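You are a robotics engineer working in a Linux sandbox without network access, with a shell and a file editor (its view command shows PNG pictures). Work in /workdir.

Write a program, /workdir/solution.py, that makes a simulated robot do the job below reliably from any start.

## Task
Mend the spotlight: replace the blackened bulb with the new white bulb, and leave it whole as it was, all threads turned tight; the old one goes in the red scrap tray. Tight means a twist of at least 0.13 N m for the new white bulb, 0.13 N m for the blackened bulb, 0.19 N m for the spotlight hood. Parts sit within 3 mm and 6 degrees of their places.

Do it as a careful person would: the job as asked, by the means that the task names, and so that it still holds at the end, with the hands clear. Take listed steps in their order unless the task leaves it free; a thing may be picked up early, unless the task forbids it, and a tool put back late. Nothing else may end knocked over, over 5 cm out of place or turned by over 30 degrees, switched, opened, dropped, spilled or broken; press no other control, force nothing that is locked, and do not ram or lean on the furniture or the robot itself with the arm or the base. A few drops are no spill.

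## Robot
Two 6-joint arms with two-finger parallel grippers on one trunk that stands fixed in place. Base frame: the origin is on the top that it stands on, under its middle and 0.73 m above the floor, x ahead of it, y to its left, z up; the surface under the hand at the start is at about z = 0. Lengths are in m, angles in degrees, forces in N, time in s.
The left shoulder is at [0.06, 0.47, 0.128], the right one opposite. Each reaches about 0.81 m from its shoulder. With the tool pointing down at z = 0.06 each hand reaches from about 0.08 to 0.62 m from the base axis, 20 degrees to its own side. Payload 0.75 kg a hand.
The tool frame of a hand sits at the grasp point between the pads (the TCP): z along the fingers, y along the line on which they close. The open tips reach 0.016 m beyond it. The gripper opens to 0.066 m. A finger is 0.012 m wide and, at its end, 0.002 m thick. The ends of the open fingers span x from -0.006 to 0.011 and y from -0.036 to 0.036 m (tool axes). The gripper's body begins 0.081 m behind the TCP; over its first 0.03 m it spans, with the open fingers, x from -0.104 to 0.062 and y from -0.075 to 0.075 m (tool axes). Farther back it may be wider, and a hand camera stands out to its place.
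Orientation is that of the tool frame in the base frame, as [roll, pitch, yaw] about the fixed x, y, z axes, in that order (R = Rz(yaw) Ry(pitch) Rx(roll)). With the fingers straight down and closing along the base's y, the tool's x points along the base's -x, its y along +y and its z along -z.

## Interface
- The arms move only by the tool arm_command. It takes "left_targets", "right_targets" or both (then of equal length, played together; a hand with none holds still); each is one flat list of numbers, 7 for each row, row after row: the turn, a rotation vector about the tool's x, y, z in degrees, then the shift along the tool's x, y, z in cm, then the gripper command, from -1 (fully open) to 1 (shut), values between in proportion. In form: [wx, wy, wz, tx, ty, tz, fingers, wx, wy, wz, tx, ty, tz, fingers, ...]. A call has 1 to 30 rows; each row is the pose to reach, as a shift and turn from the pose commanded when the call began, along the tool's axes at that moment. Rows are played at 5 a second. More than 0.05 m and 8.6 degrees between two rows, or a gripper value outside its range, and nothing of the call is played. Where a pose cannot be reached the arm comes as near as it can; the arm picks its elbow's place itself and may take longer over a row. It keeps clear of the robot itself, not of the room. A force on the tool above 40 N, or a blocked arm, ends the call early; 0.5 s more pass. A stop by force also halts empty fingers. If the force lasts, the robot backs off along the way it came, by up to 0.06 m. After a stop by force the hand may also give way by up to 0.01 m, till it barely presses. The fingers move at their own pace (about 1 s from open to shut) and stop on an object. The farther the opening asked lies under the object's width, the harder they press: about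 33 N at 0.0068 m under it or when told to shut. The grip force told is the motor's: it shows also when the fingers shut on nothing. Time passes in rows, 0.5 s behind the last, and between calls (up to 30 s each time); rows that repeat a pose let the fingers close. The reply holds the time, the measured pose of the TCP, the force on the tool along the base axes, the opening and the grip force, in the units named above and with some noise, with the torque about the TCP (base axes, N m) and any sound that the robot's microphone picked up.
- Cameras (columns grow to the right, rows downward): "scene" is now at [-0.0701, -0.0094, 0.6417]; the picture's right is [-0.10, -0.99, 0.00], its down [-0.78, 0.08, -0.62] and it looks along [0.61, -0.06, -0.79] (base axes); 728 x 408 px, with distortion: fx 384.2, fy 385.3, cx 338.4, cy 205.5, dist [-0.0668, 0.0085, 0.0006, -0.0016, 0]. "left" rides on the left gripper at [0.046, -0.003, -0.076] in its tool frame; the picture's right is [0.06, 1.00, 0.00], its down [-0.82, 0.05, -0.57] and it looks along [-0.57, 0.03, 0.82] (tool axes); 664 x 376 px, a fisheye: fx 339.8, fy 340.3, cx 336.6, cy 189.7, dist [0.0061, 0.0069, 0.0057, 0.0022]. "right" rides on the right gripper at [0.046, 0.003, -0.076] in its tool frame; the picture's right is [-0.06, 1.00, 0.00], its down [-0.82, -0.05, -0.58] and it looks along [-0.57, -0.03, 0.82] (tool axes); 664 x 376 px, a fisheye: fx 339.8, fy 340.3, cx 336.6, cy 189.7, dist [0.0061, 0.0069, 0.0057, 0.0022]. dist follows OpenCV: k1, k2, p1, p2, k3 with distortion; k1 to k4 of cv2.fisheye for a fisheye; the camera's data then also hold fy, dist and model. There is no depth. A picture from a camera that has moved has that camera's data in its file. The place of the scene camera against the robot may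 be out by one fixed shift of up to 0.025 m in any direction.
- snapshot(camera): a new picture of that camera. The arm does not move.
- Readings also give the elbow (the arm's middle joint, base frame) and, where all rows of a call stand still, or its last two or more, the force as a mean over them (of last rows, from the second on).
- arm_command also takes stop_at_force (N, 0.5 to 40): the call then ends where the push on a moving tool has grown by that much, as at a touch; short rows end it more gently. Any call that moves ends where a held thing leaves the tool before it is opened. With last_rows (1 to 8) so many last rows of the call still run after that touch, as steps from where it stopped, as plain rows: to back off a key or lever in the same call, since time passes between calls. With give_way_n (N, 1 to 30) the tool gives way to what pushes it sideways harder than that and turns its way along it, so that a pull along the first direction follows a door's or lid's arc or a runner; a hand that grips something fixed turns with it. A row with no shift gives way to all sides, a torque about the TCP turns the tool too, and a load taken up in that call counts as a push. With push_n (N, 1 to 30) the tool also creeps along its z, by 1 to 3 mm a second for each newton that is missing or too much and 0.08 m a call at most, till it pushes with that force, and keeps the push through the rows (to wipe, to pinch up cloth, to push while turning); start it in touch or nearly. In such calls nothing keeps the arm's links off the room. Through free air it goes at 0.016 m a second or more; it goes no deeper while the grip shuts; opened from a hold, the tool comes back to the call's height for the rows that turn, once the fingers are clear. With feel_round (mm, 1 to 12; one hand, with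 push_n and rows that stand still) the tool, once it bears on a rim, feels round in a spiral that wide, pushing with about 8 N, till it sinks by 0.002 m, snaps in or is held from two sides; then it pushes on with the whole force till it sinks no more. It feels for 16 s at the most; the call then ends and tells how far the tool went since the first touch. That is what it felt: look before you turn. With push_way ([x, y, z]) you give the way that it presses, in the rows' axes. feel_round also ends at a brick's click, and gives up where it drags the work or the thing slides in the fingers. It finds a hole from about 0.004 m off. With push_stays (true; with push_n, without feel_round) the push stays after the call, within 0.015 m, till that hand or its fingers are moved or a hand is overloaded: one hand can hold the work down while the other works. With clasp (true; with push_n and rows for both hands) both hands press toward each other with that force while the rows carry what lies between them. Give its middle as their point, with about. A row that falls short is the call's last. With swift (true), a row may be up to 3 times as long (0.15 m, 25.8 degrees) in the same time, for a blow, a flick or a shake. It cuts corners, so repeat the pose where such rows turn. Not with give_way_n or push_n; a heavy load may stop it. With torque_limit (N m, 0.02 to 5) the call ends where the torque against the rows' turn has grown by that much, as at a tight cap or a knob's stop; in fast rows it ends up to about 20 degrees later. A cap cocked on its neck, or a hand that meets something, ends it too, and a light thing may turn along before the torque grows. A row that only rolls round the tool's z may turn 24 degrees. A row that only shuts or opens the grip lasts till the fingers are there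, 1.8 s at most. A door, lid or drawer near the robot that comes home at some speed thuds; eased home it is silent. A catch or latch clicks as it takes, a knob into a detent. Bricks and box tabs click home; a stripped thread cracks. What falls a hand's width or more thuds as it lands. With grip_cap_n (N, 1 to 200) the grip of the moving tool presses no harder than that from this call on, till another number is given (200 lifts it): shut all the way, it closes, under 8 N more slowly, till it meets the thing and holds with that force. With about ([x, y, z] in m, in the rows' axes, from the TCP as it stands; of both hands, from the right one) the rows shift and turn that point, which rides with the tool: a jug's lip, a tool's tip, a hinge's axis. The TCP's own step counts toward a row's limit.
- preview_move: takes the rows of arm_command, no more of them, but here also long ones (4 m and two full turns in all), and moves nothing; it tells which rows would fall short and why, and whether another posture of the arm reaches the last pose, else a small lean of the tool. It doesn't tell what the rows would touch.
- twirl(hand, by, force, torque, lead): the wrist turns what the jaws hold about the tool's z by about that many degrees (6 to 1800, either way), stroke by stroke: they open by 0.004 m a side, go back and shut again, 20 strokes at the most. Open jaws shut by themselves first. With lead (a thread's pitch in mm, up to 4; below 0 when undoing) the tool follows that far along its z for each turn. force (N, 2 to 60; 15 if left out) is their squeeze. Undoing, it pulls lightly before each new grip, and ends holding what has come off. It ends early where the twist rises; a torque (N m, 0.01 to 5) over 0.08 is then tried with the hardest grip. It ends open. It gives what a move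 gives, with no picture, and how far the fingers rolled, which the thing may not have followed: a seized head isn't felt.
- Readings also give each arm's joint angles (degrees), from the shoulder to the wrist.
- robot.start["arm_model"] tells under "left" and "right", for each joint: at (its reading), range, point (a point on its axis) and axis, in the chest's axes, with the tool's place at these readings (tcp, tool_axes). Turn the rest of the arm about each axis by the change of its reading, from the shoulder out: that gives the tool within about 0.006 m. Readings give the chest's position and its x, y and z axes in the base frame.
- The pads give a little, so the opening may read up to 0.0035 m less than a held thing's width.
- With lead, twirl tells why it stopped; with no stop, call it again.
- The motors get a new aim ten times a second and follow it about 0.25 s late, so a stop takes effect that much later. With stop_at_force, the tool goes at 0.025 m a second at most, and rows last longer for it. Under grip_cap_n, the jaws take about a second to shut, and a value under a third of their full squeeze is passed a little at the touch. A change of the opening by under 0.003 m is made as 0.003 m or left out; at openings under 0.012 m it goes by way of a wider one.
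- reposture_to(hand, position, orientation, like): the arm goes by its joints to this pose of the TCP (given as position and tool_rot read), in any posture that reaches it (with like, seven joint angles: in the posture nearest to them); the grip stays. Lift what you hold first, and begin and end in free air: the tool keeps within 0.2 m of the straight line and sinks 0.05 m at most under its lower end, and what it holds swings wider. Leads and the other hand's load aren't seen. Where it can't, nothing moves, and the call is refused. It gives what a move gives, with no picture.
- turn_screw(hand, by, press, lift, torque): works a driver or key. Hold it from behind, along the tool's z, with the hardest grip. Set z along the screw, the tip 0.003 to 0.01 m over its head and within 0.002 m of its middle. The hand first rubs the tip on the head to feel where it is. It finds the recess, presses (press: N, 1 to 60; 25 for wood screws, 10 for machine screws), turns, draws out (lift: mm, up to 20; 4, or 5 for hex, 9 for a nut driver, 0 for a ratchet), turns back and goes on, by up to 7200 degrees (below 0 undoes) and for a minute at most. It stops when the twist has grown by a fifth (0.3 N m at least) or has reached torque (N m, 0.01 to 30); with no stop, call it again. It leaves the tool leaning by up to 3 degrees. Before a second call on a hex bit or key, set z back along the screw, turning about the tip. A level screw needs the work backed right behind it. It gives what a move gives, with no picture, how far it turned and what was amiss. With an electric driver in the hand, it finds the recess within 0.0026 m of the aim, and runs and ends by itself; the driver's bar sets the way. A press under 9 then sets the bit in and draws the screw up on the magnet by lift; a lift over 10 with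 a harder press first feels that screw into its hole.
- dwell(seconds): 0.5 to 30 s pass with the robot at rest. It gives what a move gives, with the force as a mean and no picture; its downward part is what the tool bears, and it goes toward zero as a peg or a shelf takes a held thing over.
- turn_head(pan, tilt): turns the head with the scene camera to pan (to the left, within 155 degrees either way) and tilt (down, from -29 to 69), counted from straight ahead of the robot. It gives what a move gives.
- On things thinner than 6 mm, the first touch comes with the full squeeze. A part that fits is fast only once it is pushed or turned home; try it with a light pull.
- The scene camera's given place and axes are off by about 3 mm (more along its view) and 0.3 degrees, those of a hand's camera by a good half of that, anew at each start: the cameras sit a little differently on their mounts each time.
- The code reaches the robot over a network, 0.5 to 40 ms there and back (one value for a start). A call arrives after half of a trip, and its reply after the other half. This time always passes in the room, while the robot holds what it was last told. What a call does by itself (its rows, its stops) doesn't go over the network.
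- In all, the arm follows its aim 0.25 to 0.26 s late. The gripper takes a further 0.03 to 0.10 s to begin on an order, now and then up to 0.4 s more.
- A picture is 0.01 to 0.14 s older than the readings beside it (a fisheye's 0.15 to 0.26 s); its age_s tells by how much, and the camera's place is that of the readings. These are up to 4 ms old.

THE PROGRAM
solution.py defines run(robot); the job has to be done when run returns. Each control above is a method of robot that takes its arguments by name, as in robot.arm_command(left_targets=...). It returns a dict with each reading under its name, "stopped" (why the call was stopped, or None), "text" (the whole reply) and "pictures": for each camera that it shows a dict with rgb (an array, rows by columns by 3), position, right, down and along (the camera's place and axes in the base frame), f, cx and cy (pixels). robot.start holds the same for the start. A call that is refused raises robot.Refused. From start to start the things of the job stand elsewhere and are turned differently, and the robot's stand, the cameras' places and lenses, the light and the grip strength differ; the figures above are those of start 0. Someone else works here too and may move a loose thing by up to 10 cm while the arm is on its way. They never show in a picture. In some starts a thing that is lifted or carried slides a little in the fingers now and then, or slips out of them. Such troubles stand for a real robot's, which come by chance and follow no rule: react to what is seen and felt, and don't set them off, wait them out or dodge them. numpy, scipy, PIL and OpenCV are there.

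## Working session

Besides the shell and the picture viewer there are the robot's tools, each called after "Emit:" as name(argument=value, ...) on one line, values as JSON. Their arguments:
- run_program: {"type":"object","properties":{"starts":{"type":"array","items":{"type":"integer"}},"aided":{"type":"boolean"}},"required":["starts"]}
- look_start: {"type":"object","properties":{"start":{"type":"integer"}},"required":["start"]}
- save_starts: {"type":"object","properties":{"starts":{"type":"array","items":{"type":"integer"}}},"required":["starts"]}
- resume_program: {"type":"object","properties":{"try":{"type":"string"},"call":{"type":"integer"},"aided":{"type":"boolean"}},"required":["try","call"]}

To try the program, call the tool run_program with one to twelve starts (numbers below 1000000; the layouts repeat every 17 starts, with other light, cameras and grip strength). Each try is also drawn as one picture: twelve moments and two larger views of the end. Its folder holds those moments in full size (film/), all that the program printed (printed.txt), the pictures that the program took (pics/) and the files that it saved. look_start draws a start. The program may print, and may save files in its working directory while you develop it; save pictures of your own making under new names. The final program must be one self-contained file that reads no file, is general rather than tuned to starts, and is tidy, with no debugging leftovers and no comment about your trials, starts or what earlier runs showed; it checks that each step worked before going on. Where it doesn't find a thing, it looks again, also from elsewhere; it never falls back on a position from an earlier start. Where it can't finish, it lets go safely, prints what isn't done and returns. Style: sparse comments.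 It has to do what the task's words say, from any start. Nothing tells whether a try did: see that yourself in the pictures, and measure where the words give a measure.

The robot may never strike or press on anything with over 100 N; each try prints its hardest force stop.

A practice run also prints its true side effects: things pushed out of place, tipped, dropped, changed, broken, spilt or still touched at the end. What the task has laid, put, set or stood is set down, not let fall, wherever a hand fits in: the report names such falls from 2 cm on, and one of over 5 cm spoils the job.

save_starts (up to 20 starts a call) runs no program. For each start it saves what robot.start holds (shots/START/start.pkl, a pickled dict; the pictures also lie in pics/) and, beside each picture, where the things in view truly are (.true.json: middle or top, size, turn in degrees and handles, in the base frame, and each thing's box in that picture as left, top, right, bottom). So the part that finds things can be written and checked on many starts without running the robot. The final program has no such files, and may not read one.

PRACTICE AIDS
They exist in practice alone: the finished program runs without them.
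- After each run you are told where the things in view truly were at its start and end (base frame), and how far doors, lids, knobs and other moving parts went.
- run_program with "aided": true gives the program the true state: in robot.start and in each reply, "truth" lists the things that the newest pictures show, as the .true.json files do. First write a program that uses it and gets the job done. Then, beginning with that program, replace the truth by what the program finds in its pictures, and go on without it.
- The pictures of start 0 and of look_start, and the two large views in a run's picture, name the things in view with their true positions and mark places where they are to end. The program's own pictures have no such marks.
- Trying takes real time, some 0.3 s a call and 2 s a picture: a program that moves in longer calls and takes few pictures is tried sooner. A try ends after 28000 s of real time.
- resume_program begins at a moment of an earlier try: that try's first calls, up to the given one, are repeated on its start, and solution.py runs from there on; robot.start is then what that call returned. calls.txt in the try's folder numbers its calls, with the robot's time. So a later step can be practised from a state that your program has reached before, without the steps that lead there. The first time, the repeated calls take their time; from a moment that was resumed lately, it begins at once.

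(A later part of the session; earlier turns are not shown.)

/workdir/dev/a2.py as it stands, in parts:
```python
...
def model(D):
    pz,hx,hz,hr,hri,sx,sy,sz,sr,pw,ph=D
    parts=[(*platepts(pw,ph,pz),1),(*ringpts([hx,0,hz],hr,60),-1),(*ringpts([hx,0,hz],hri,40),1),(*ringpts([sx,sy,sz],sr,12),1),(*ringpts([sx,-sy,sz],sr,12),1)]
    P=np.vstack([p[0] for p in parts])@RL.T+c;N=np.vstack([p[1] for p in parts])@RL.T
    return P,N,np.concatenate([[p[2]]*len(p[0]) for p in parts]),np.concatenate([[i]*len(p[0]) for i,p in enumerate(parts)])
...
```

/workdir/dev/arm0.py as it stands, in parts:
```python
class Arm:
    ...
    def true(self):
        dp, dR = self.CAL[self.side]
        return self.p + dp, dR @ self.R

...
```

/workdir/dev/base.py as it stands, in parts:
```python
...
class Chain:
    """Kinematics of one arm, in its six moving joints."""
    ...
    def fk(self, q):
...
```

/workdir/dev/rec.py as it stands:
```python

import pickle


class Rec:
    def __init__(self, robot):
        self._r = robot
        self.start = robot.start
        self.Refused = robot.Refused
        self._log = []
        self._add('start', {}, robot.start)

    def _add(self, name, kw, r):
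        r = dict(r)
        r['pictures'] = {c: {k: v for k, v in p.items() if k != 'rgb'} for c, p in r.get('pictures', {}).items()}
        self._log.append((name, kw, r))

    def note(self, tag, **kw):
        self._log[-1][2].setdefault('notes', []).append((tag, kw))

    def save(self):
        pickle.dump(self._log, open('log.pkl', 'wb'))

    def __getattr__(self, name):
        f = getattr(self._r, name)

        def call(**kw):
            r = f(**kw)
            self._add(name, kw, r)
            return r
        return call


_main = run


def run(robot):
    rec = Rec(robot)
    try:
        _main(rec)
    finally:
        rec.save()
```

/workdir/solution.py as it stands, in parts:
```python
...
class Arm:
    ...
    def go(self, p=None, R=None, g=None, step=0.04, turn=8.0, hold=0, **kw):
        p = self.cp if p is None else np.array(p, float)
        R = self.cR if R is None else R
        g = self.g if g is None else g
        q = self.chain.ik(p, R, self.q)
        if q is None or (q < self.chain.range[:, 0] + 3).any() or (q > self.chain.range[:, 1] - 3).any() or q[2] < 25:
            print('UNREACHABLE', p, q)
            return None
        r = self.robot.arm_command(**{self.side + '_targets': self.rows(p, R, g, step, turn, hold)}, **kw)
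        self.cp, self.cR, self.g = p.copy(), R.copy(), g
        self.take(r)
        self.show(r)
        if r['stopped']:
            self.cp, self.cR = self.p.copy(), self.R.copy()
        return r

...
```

View /workdir/pics/b.png

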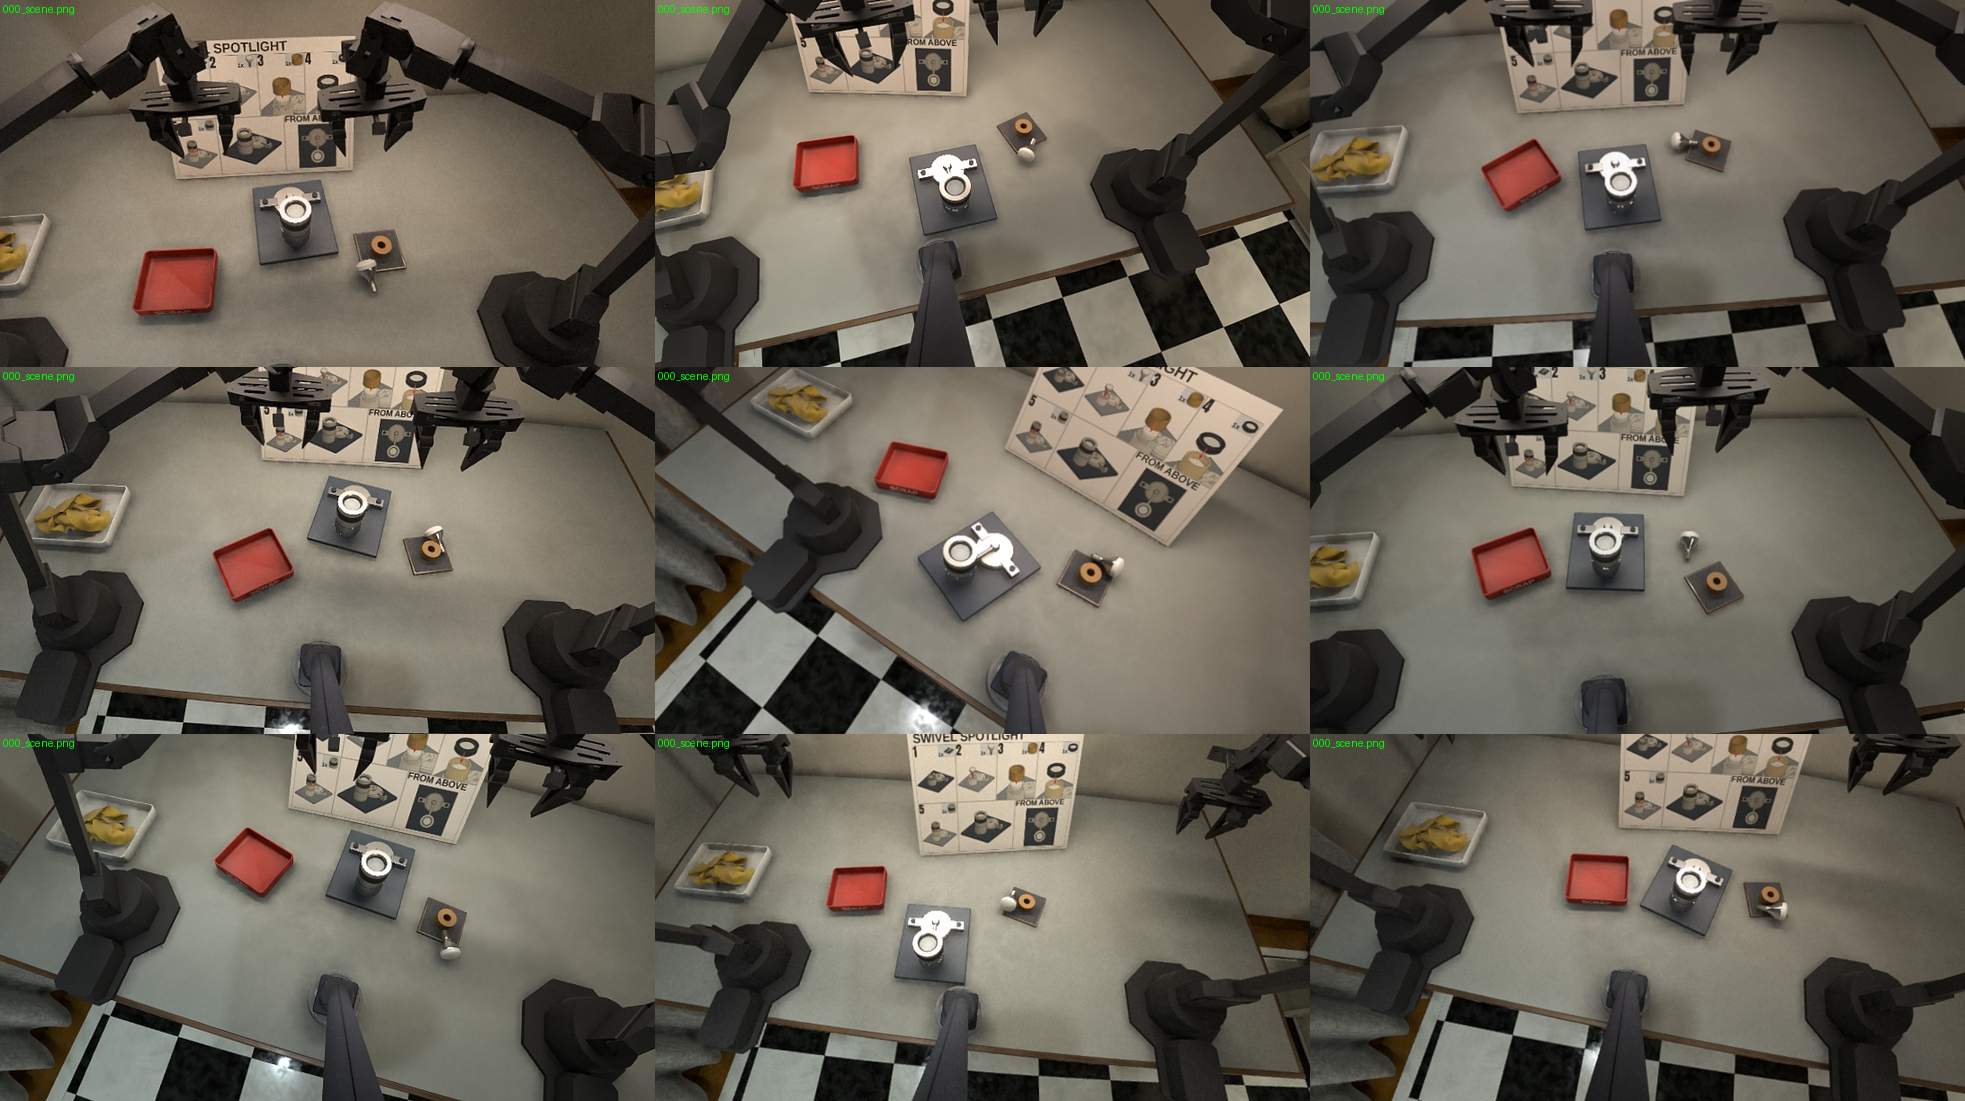

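View /workdir/pics/a.png

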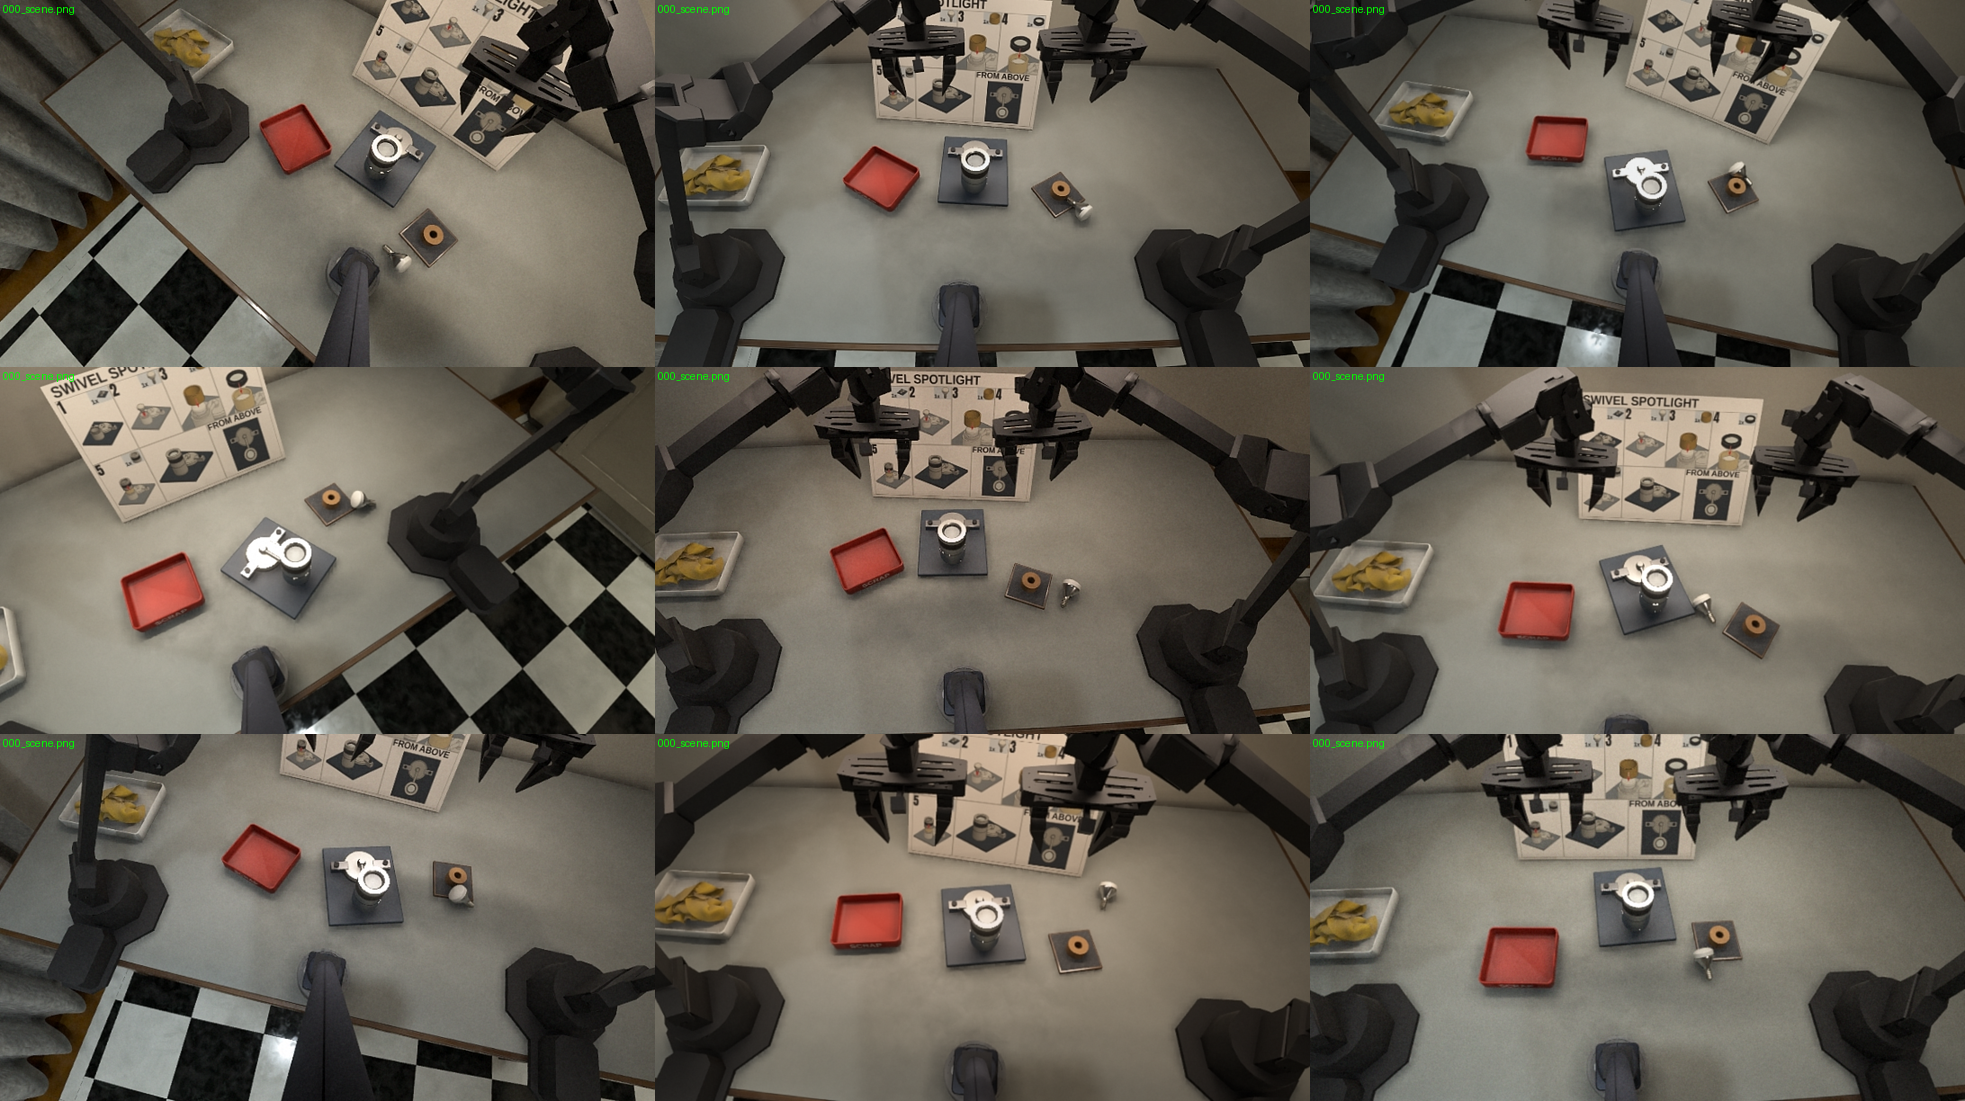

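```bash
cd /workdir && python3 - <<'E'
import pickle,json,numpy as np
np.set_printoptions(precision=4,suppress=True,linewidth=170)
exec(open('dev/base.py').read())
for s in range(17):
    d=pickle.load(open(f'shots/{s}/start.pkl','rb'))
    T={t['name']:t for t in json.load(open(f'shots/{s}/pics/000_scene.true.json'))['things']}
    print(s,'cam',np.array(d['pictures']['scene']['position']).round(2),d['head pan, tilt'],'L',np.round(d['left_position'],2),'R',np.round(d['right_position'],2),'lamp',T['spotlight hood']['centre'][:2],'tray',T['red scrap tray']['centre'][:2],'bulb',T['new white bulb']['centre'],T['new white bulb']['tilt'],'leaf',T['leaflet']['centre'][:2],T['leaflet']['yaw'])
d=pickle.load(open(f'shots/0/start.pkl','rb'))
for side in ('left','right'):
    c=Chain(d['arm_model'][side],np.array([0,0,.128]))
    p,R,J,pts=c.fk(np.array([0,0,90,0,90,0.]))
    print(side,p,'\n',R,'\n',pts,'\n',J[3:].T,c.range.T)
print([k for k in d])
E
```

```text
0 cam [-0.07 -0.01  0.64] [-6.0, 52.0] L [0.34 0.1  0.24] R [ 0.31 -0.16  0.24] lamp [0.288, -0.046] tray [0.21, 0.185] bulb [0.183, -0.178, 0.019] 62 leaf [0.56, 0.01] -91.0
1 cam [-0.09 -0.02  0.62] [-13.0, 65.3] L [0.29 0.04 0.28] R [ 0.29 -0.2   0.28] lamp [0.12, -0.058] tray [0.287, 0.208] bulb [0.215, -0.256, 0.018] 84 leaf [0.56, 0.023] -106.0
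2 cam [-0.09 -0.    0.62] [-3.4, 63.7] L [0.34 0.09 0.24] R [ 0.3  -0.18  0.24] lamp [0.155, -0.023] tray [0.234, 0.191] bulb [0.295, -0.182, 0.018] 84 leaf [0.512, 0.008] -90.0
3 cam [-0.09  0.01  0.63] [4.0, 62.7] L [0.34 0.1  0.24] R [ 0.31 -0.17  0.24] lamp [0.305, -0.047] tray [0.201, 0.15] bulb [0.283, -0.248, 0.023] 73 leaf [0.602, -0.034] -90.0Traceback (most recent call last):
  File "<stdin>", line 7, in <module>
KeyError: 'leaflet'
```

```bash
cd /workdir && python3 - <<'E'
import pickle,json,numpy as np
np.set_printoptions(precision=4,suppress=True,linewidth=170)
exec(open('dev/base.py').read())
for s in range(4,17):
    d=pickle.load(open(f'shots/{s}/start.pkl','rb'))
    T={t['name']:t for t in json.load(open(f'shots/{s}/pics/000_scene.true.json'))['things']}
    print(s,'cam',np.array(d['pictures']['scene']['position']).round(2),'L',np.round(d['left_position'],2),'R',np.round(d['right_position'],2),'lamp',T['spotlight hood']['centre'][:2],'tray',T['red scrap tray']['centre'][:2],'bulb',T['new white bulb']['centre'],T['new white bulb']['tilt'],'leaf',T.get('leaflet',{}).get('centre'),T.get('leaflet',{}).get('yaw'))
d=pickle.load(open(f'shots/0/start.pkl','rb'))
for side in ('left','right'):
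    c=Chain(d['arm_model'][side],np.array([0,0,.128]))
    p,R,J,pts=c.fk(np.array([0,0,90,0,90,0.]))
    print(side,p,R.round(2).tolist(),'\n',pts.round(4).tolist(),'\n',J[3:].T.round(2).tolist())
print([k for k in d])
E
```

```text
4 cam [-0.1   0.04  0.62] L [0.32 0.44 0.34] R [ 0.4  -0.47  0.2 ] lamp [0.118, 0.186] tray [0.272, 0.414] bulb [0.289, -0.043, 0.023] 73 leaf None None
5 cam [-0.08 -0.01  0.63] L [0.34 0.11 0.24] R [ 0.32 -0.16  0.29] lamp [0.266, -0.019] tray [0.288, 0.179] bulb [0.301, -0.199, 0.015] 73 leaf [0.573, -0.023, 0.133] -99.0
6 cam [-0.1   0.02  0.62] L [0.34 0.1  0.24] R [ 0.31 -0.18  0.28] lamp [0.257, -0.012] tray [0.25, 0.246] bulb [0.173, -0.197, 0.018] 84 leaf [0.529, 0.015, 0.133] -89.0
7 cam [-0.09  0.01  0.63] L [0.31 0.39 0.29] R [ 0.4  -0.47  0.2 ] lamp [0.112, 0.076] tray [0.277, 0.296] bulb [0.285, -0.097, 0.023] 73 leaf None NoneTraceback (most recent call last):
  File "<stdin>", line 7, in <module>
KeyError: 'red scrap tray'
```

```bash
cd /workdir && python3 - <<'E'
import pickle,json,glob,numpy as np
np.set_printoptions(precision=4,suppress=True,linewidth=170)
exec(open('dev/base.py').read())
LAY={}
for s in range(40):
    T=LAY.setdefault(s%17,{})
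    for f in glob.glob(f'shots/{s}/pics/*.true.json'):
        T.update({t['name']:t for t in json.load(open(f))['things']})
pickle.dump(LAY,open('dev/layouts.pkl','wb'))
for s in range(8,17):
    d=pickle.load(open(f'shots/{s}/start.pkl','rb'));T=LAY[s]
    g=lambda n,k='centre':T.get(n,{}).get(k)
    print(s,'cam',np.array(d['pictures']['scene']['position']).round(2),'L',np.round(d['left_position'],2),'R',np.round(d['right_position'],2),'lamp',g('spotlight hood'),'tray',g('red scrap tray'),'bulb',g('new white bulb'),g('new white bulb','tilt'),'leaf',g('leaflet'),g('leaflet','yaw'))
d=pickle.load(open(f'shots/0/start.pkl','rb'))
for side in ('left','right'):
    c=Chain(d['arm_model'][side],np.array([0,0,.128]))
    p,R,J,pts=c.fk(np.array([0,0,90,0,90,0.]))
    print(side,p,R.round(2).tolist(),'\n',pts.round(4).tolist(),'\n',J[3:].T.round(2).tolist())
print([k for k in d])
E
```

```text
8 cam [-0.09  0.01  0.62] L [0.4  0.47 0.23] R [ 0.42 -0.38  0.24] lamp [0.227, -0.085, 0.086] tray [0.246, 0.11, 0.015] bulb [0.243, -0.289, 0.023] 73 leaf [0.539, -0.099, 0.133] -81.0
9 cam [-0.11  0.04  0.62] L [0.29 0.35 0.36] R [ 0.29 -0.02  0.24] lamp [0.217, 0.089, 0.086] tray [0.162, 0.277, 0.015] bulb [0.082, -0.048, 0.015] 73 leaf [0.496, 0.076, 0.133] -91.0
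10 cam [-0.08  0.    0.63] L [0.35 0.07 0.24] R [ 0.3  -0.19  0.27] lamp [0.276, -0.032, 0.086] tray [0.291, 0.182, 0.015] bulb [0.215, -0.262, 0.018] 84 leaf [0.565, 0.008, 0.133] -96.0
11 cam [-0.09  0.02  0.63] L [0.31 0.17 0.24] R [ 0.34 -0.1   0.27] lamp [0.159, 0.005, 0.086] tray [0.286, 0.254, 0.015] bulb [0.278, -0.204, 0.023] 73 leaf [0.547, -0.1, 0.133] -106.0
12 cam [-0.1  -0.04  0.63] L [0.4  0.47 0.2 ] R [ 0.3  -0.39  0.34] lamp [0.138, -0.156, 0.086] tray [0.246, 0.094, 0.015] bulb [0.211, -0.383, 0.019] 62 leaf [0.543, -0.097, 0.133] -94.0
13 cam [-0.08 -0.    0.63] L [0.33 0.13 0.26] R [ 0.33 -0.13  0.24] lamp [0.304, 0.013, 0.086] tray [0.296, 0.212, 0.015] bulb [0.195, -0.236, 0.015] 73 leaf [0.581, 0.007, 0.133] -94.0
14 cam [-0.07  0.01  0.64] L [0.33 0.11 0.24] R [ 0.34 -0.24  0.24] lamp [0.273, -0.043, 0.086] tray [0.235, 0.195, 0.015] bulb [0.262, -0.157, 0.015] 73 leaf [0.605, -0.061, 0.133] -89.0
15 cam [-0.1   0.01  0.62] L [0.35 0.06 0.24] R [ 0.35 -0.22  0.24] lamp [0.18, -0.053, 0.086] tray [0.233, 0.189, 0.015] bulb [0.234, -0.264, 0.019] 62 leaf [0.579, 0.003, 0.133] -94.0
16 cam [-0.08  0.01  0.63] L [0.27 0.11 0.29] R [ 0.27 -0.11  0.29] lamp [0.257, -0.005, 0.086] tray [0.284, 0.24, 0.015] bulb [0.386, -0.273, 0.015] 73 leaf [0.564, -0.029, 0.133] -96.0
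left [0.4197 0.4701 0.2283] [[-1.0, -0.0, 0.0], [-0.0, 1.0, 0.0], [-0.0, 0.0, -1.0]] 
 [[0.06, 0.47, 0.08], [0.06, 0.47, 0.128], [0.1196, 0.47, 0.428], [0.3196, 0.47, 0.428], [0.4195, 0.47, 0.428], [0.4196, 0.4701, 0.3233]] 
 [[0.0, 0.0, -1.0], [-0.0, 1.0, 0.0], [-0.0, 1.0, 0.0], [-1.0, -0.0, 0.0], [-0.0, 1.0, -0.0], [-0.0, 0.0, 1.0]]
right [ 0.4196 -0.4699  0.2283] [[-1.0, 0.0, 0.0], [0.0, 1.0, -0.0], [-0.0, -0.0, -1.0]] 
 [[0.06, -0.47, 0.08], [0.06, -0.47, 0.128], [0.1196, -0.47, 0.428], [0.3195, -0.47, 0.428], [0.4195, -0.47, 0.4281], [0.4195, -0.47, 0.3233]] 
 [[0.0, 0.0, 1.0], [-0.0, 1.0, 0.0], [-0.0, 1.0, 0.0], [1.0, 0.0, -0.0], [-0.0, 1.0, -0.0], [0.0, -0.0, -1.0]]
['stopped', 'text', 't', 'left_position', 'left_tool_rot', 'left_wrist_force', 'left_wrist_torque', 'left_gripper_width', 'left_grip_force', 'left_joint angles', 'left_elbow', 'right_position', 'right_tool_rot', 'right_wrist_force', 'right_wrist_torque', 'right_gripper_width', 'right_grip_force', 'right_joint angles', 'right_elbow', 'chest position', 'chest axes', 'head pan, tilt', 'pictures', 'arm_model']
```

```bash
cd /workdir && mkdir -p src && cat > src/10_geometry.py <<'E'
import copy
from collections import namedtuple

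import cv2
import numpy as np
from scipy import ndimage
from scipy.spatial.transform import Rotation

X, Y, Z = np.eye(3)
norm = np.linalg.norm


class Trouble(Exception):
    """A step did not come out as it should."""


def unit(v):
    return v / np.maximum(norm(v, axis=-1, keepdims=True), 1e-12)


def turn(vector):
    return cv2.Rodrigues(np.radians(np.asarray(vector, float)))[0]


def turn_vector(R):
    return Rotation.from_matrix(R).as_rotvec(degrees=True)


def angle(a, b):
    return np.degrees(np.arctan2(norm(np.cross(a, b)), a @ b))


def swing(a, b, part=1.0):
    """The shortest turn from direction a toward direction b."""
    return turn(unit(np.cross(a, b)) * angle(a, b) * part)


def heading(yaw):
    return turn(Z * yaw) @ X


def yaw_of(v):
    return np.degrees(np.arctan2(v[1], v[0]))


def level(p, z=0.0):
    return np.array([p[0], p[1], z])


def pointing_down(yaw):
    """Tool orientation with the fingers down and the camera looking toward yaw."""
    return turn(Z * yaw) @ np.diag([-1.0, 1.0, -1.0])


class Chain:
    """Kinematics of one arm, in its six moving joints."""

    def __init__(self, model, chest):
        self.moving = [i for i, axis in enumerate(model['axis']) if norm(axis) > 0.5]
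        self.at = np.array(model['at'])[self.moving]
        self.range = np.array(model['range'])[self.moving]
        self.point = np.array(model['point'])[self.moving] + chest
        self.axis = unit(np.array(model['axis'])[self.moving])
        self.tcp = np.array(model['tcp']) + chest
        self.tool = Rotation.from_matrix(np.array(model['tool_axes']).T).as_matrix()
        self.shoulder = self.point[1]
        self.sense = np.sign(self.axis[5] @ self.tool[:, 2])

    def frames(self, q):
        R, shift, points, axes = np.eye(3), np.zeros(3), [], []
        for point, axis, change in zip(self.point, self.axis, q - self.at):
            points.append(R @ point + shift)
            axes.append(R @ axis)
            R = R @ turn(axis * change)
            shift = points[-1] - R @ point
        return R @ self.tcp + shift, R @ self.tool, np.array(points), np.array(axes)

    def pose(self, q):
        return self.frames(q)[:2]

    def follow(self, p, R, q):
        """Joint angles for a pose, continued from q; None if out of reach."""
        q = np.array(q, float)
        for _ in range(30):
            here, facing, points, axes = self.frames(q)
            miss = np.r_[p - here, np.radians(turn_vector(R @ facing.T))]
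            if np.abs(miss).max() < 1e-5:
                return q
            J = np.hstack([np.cross(axes, here - points), axes]).T
            step = np.degrees(np.linalg.solve(J.T @ J + 1e-6 * np.eye(6), J.T @ miss))
            q += step / max(1, np.abs(step).max() / 25)
        return None

    def solve(self, p, R):
        """Joint angles for a pose, elbow up and well within the limits; else None."""
        to_wrist = p - 0.2 * R[:, 2] - self.shoulder
        if norm(to_wrist) > 0.595 or norm(to_wrist[:2]) < 0.12:
            return None
        q = np.array([yaw_of(to_wrist) * self.axis[0, 2], 0, 90, 0, 90, 0])
        facing = self.pose(q)[1]
        q[5] = self.sense * turn_vector((swing(facing[:, 2], R[:, 2]) @ facing).T @ R)[2]
        q = self.follow(p, R, q)
        if q is None:
            return None
        q[5] = (q[5] + 180) % 360 - 180
        inside = (q > self.range[:, 0] + 5) & (q < self.range[:, 1] - 5)
        return q if inside.all() and q[4] > 15 else None
E
cat > src/40_arm.py <<'E'


class Arm:
    """One arm. p and R are its readings, corrected by what its camera has shown."""

    FRICTION = np.array([0.12, 0.55, 0.25, 0.1, 0.1, 0.1])
    OPEN = 0.066

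    def __init__(self, robot, side):
        self.robot, self.side = robot, side
        self.chain = Chain(robot.start['arm_model'][side], np.array(robot.start['chest position']))
        self.shift, self.skew = np.zeros(3), np.eye(3)
        self.read(robot.start)
        self.aim, self.lead = self.q.copy(), np.zeros(6)
        self.opening = self.OPEN

    def read(self, reply):
        def value(name):
            return np.array(reply[f'{self.side}_{name}'], float)
        self.read_p = value('position')
        self.read_R = Rotation.from_euler('xyz', value('tool_rot'), degrees=True).as_matrix()
        rough = value('joint angles')[self.chain.moving]
        fine = self.chain.follow(self.read_p, self.read_R, rough)
        self.q = rough if fine is None else fine
        self.force, self.torque = value('wrist_force'), value('wrist_torque')
        self.width = float(value('gripper_width'))

    @property
    def p(self):
        return self.read_p + self.shift

    @property
    def R(self):
        return self.skew @ self.read_R

    def solve(self, p, R):
        return self.chain.solve(p - self.shift, self.skew.T @ R)

    def send(self, rows, aim, **options):
        grip = float(np.clip(1 - 2 * self.opening / self.OPEN, -1, 1))
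        targets = [float(x) for row in rows for x in (*row, grip)]
        reply = self.robot.arm_command(**{self.side + '_targets': targets}, **options)
        self.read(reply)
        self.stopped = reply['stopped'] or ('out of reach' if 'out of reach' in reply['text'] else None)
        self.aim = self.q.copy() if self.stopped else aim
        return not self.stopped

    def play(self, aims, **options):
        for first in range(0, len(aims), 20):
            batch = aims[first:first + 20]
            p0, R0 = self.chain.pose(self.aim)
            rows = [np.r_[turn_vector(R0.T @ R), 100 * R0.T @ (p - p0)] for p, R in map(self.chain.pose, batch)]
            if not self.send(rows, batch[-1], **options):
                return False
        return True

    def path(self, goal, stride):
        """Joint angles along the straight way to goal, the wrist rolling evenly."""
        (p0, R0), (p1, R1) = self.chain.pose(self.q), self.chain.pose(goal)
        count = int(max(norm(p1 - p0) / stride, angle(R0[:, 2], R1[:, 2]) / 5)) + 1
        while True:
            q, way = self.q, [self.q]
            for part in np.linspace(0, 1, count + 1)[1:]:
                q = self.chain.follow(p0 + (p1 - p0) * part, swing(R0[:, 2], R1[:, 2], part) @ R0, q)
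                if q is None:
                    raise Trouble(f'the {self.side} arm has no straight way to its goal')
                way.append(np.r_[q[:5], self.q[5] + (goal[5] - self.q[5]) * part])
            facings = [self.chain.pose(q)[1] for q in way]
            widest = max(norm(turn_vector(a.T @ b)) for a, b in zip(facings, facings[1:]))
            if widest < 6.5:
                return way
            count = int(count * widest / 6.2) + 1

    def move(self, p, R=None, stride=0.03, **options):
        """One straight move; the aim leads each joint by its friction."""
        goal = self.solve(p, self.R if R is None else R)
        if goal is None:
            raise Trouble(f'the {self.side} arm does not reach {np.round(p, 3)}')
        way, sag, aims = self.path(goal, stride), self.aim - self.lead - self.q, []
        for before, q in zip(way, way[1:]):
            self.lead = np.clip(self.lead + 12 * self.FRICTION * (q - before), -self.FRICTION, self.FRICTION)
            aims.append(q + sag + self.lead)
        return self.play(aims, **options)

    def settle(self, p, R, within=0.001, tries=8, stride=0.03):
        for i in range(tries):
            if not self.move(p, R, stride):
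                raise Trouble(f'the {self.side} arm was stopped: {self.stopped}')
            if norm((self.p - p) * [1, 1, 0.6]) < within and norm(turn_vector(self.R.T @ R)) < 700 * within:
                break
        print('settle', i + 1, (1000 * (self.p - p)).round(1), turn_vector(self.R @ R.T).round(1), self.force)  # DEV

    def anchor(self):
        """Make the commanded pose a known one."""
        p, R = self.chain.pose(self.aim)
        orientation = Rotation.from_matrix(R).as_euler('xyz', degrees=True)
        like = np.zeros(7)
        like[self.chain.moving] = self.aim
        self.read(self.robot.reposture_to(hand=self.side, position=p.tolist(), orientation=orientation.tolist(),
                                          like=like.tolist()))

    def jaws(self, opening, **options):
        self.opening = opening
        return self.send([np.zeros(6)], self.aim, **options)

    def roll(self, by, advance=0.0, pace=20.0, **options):
        count = int(abs(by) / pace) + 1
        rows = [np.array([0, 0, by, 0, 0, 100 * advance]) * (i + 1) / count for i in range(count)]
        aim = self.aim + np.eye(6)[5] * by * self.chain.sense
        p, R = self.chain.pose(aim)
        return self.send(rows, self.chain.follow(p + advance * R[:, 2], R, aim), **options)
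E
cat > dev/x1.py <<'E'


LAY = {0:((.288,-.046),(.183,-.178)),1:((.12,-.058),(.215,-.256)),2:((.155,-.023),(.295,-.182)),3:((.305,-.047),(.283,-.248)),4:((.118,.186),(.289,-.043))}
def run(robot):
    np.set_printoptions(precision=3, suppress=True, linewidth=170)
    arms = [Arm(robot, s) for s in ('left', 'right')]
    def park(a):
        a.move(a.chain.shoulder * [0, 1, 0] + [0.28, 0, 0.24], pointing_down(0))
    for a in arms:
        m = a.play
        def play(aims, a=a, m=m, **kw):
            q0 = a.q.copy(); ok = m(aims, **kw)
            robot.note('move', side=a.side, q0=q0, q=a.q.copy(), aim=a.aim.copy(), lead=a.lead.copy())
            if not ok: print('STOP', a.stopped, robot._log[-1][2]['text'][:300])
            return ok
        a.play = play
        park(a); a.anchor()
        robot.snapshot(camera=a.side)
    robot.turn_head(pan=0, tilt=66)
    T = {t['name']: t for t in robot.snapshot(camera='scene')['truth']}
    lamp = level(T['spotlight hood']['centre']); bulb = level(T['new white bulb']['centre'])
    a = min(arms, key=lambda a: norm(lamp - a.chain.shoulder))
    yaw = yaw_of(lamp - a.chain.shoulder)
    for z, dy in ((0.17, 0), (0.14, 0), (0.14, 140), (0.14, -140)):
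        try:
            a.settle(lamp + Z * z, pointing_down(yaw + dy)); robot.snapshot(camera=a.side)
        except Trouble as e: print(e)
    r = robot.preview_move(**{a.side + '_targets': [0,0,-20,0,0,5,-1, 0,0,100,0,0,5,-1, 0,0,200,0,0,5,-1, 0,0,300,0,0,5,-1]}); print(r['text'][:400])
    a.move(lamp + Z * 0.17, pointing_down(yaw))
    if a is arms[0]: park(a)
    a = arms[1]
    yaw = yaw_of(bulb - a.chain.shoulder)
    for z, dy in ((0.17, 0), (0.10, 0), (0.10, 90), (0.07, 90), (0.07, -90)):
        try:
            a.settle(bulb + Z * z, pointing_down(yaw + dy)); robot.snapshot(camera=a.side)
        except Trouble as e: print(e)
E
cat src/10_geometry.py src/40_arm.py dev/x1.py dev/rec.py > solution.py
```

```text
(no output)
```

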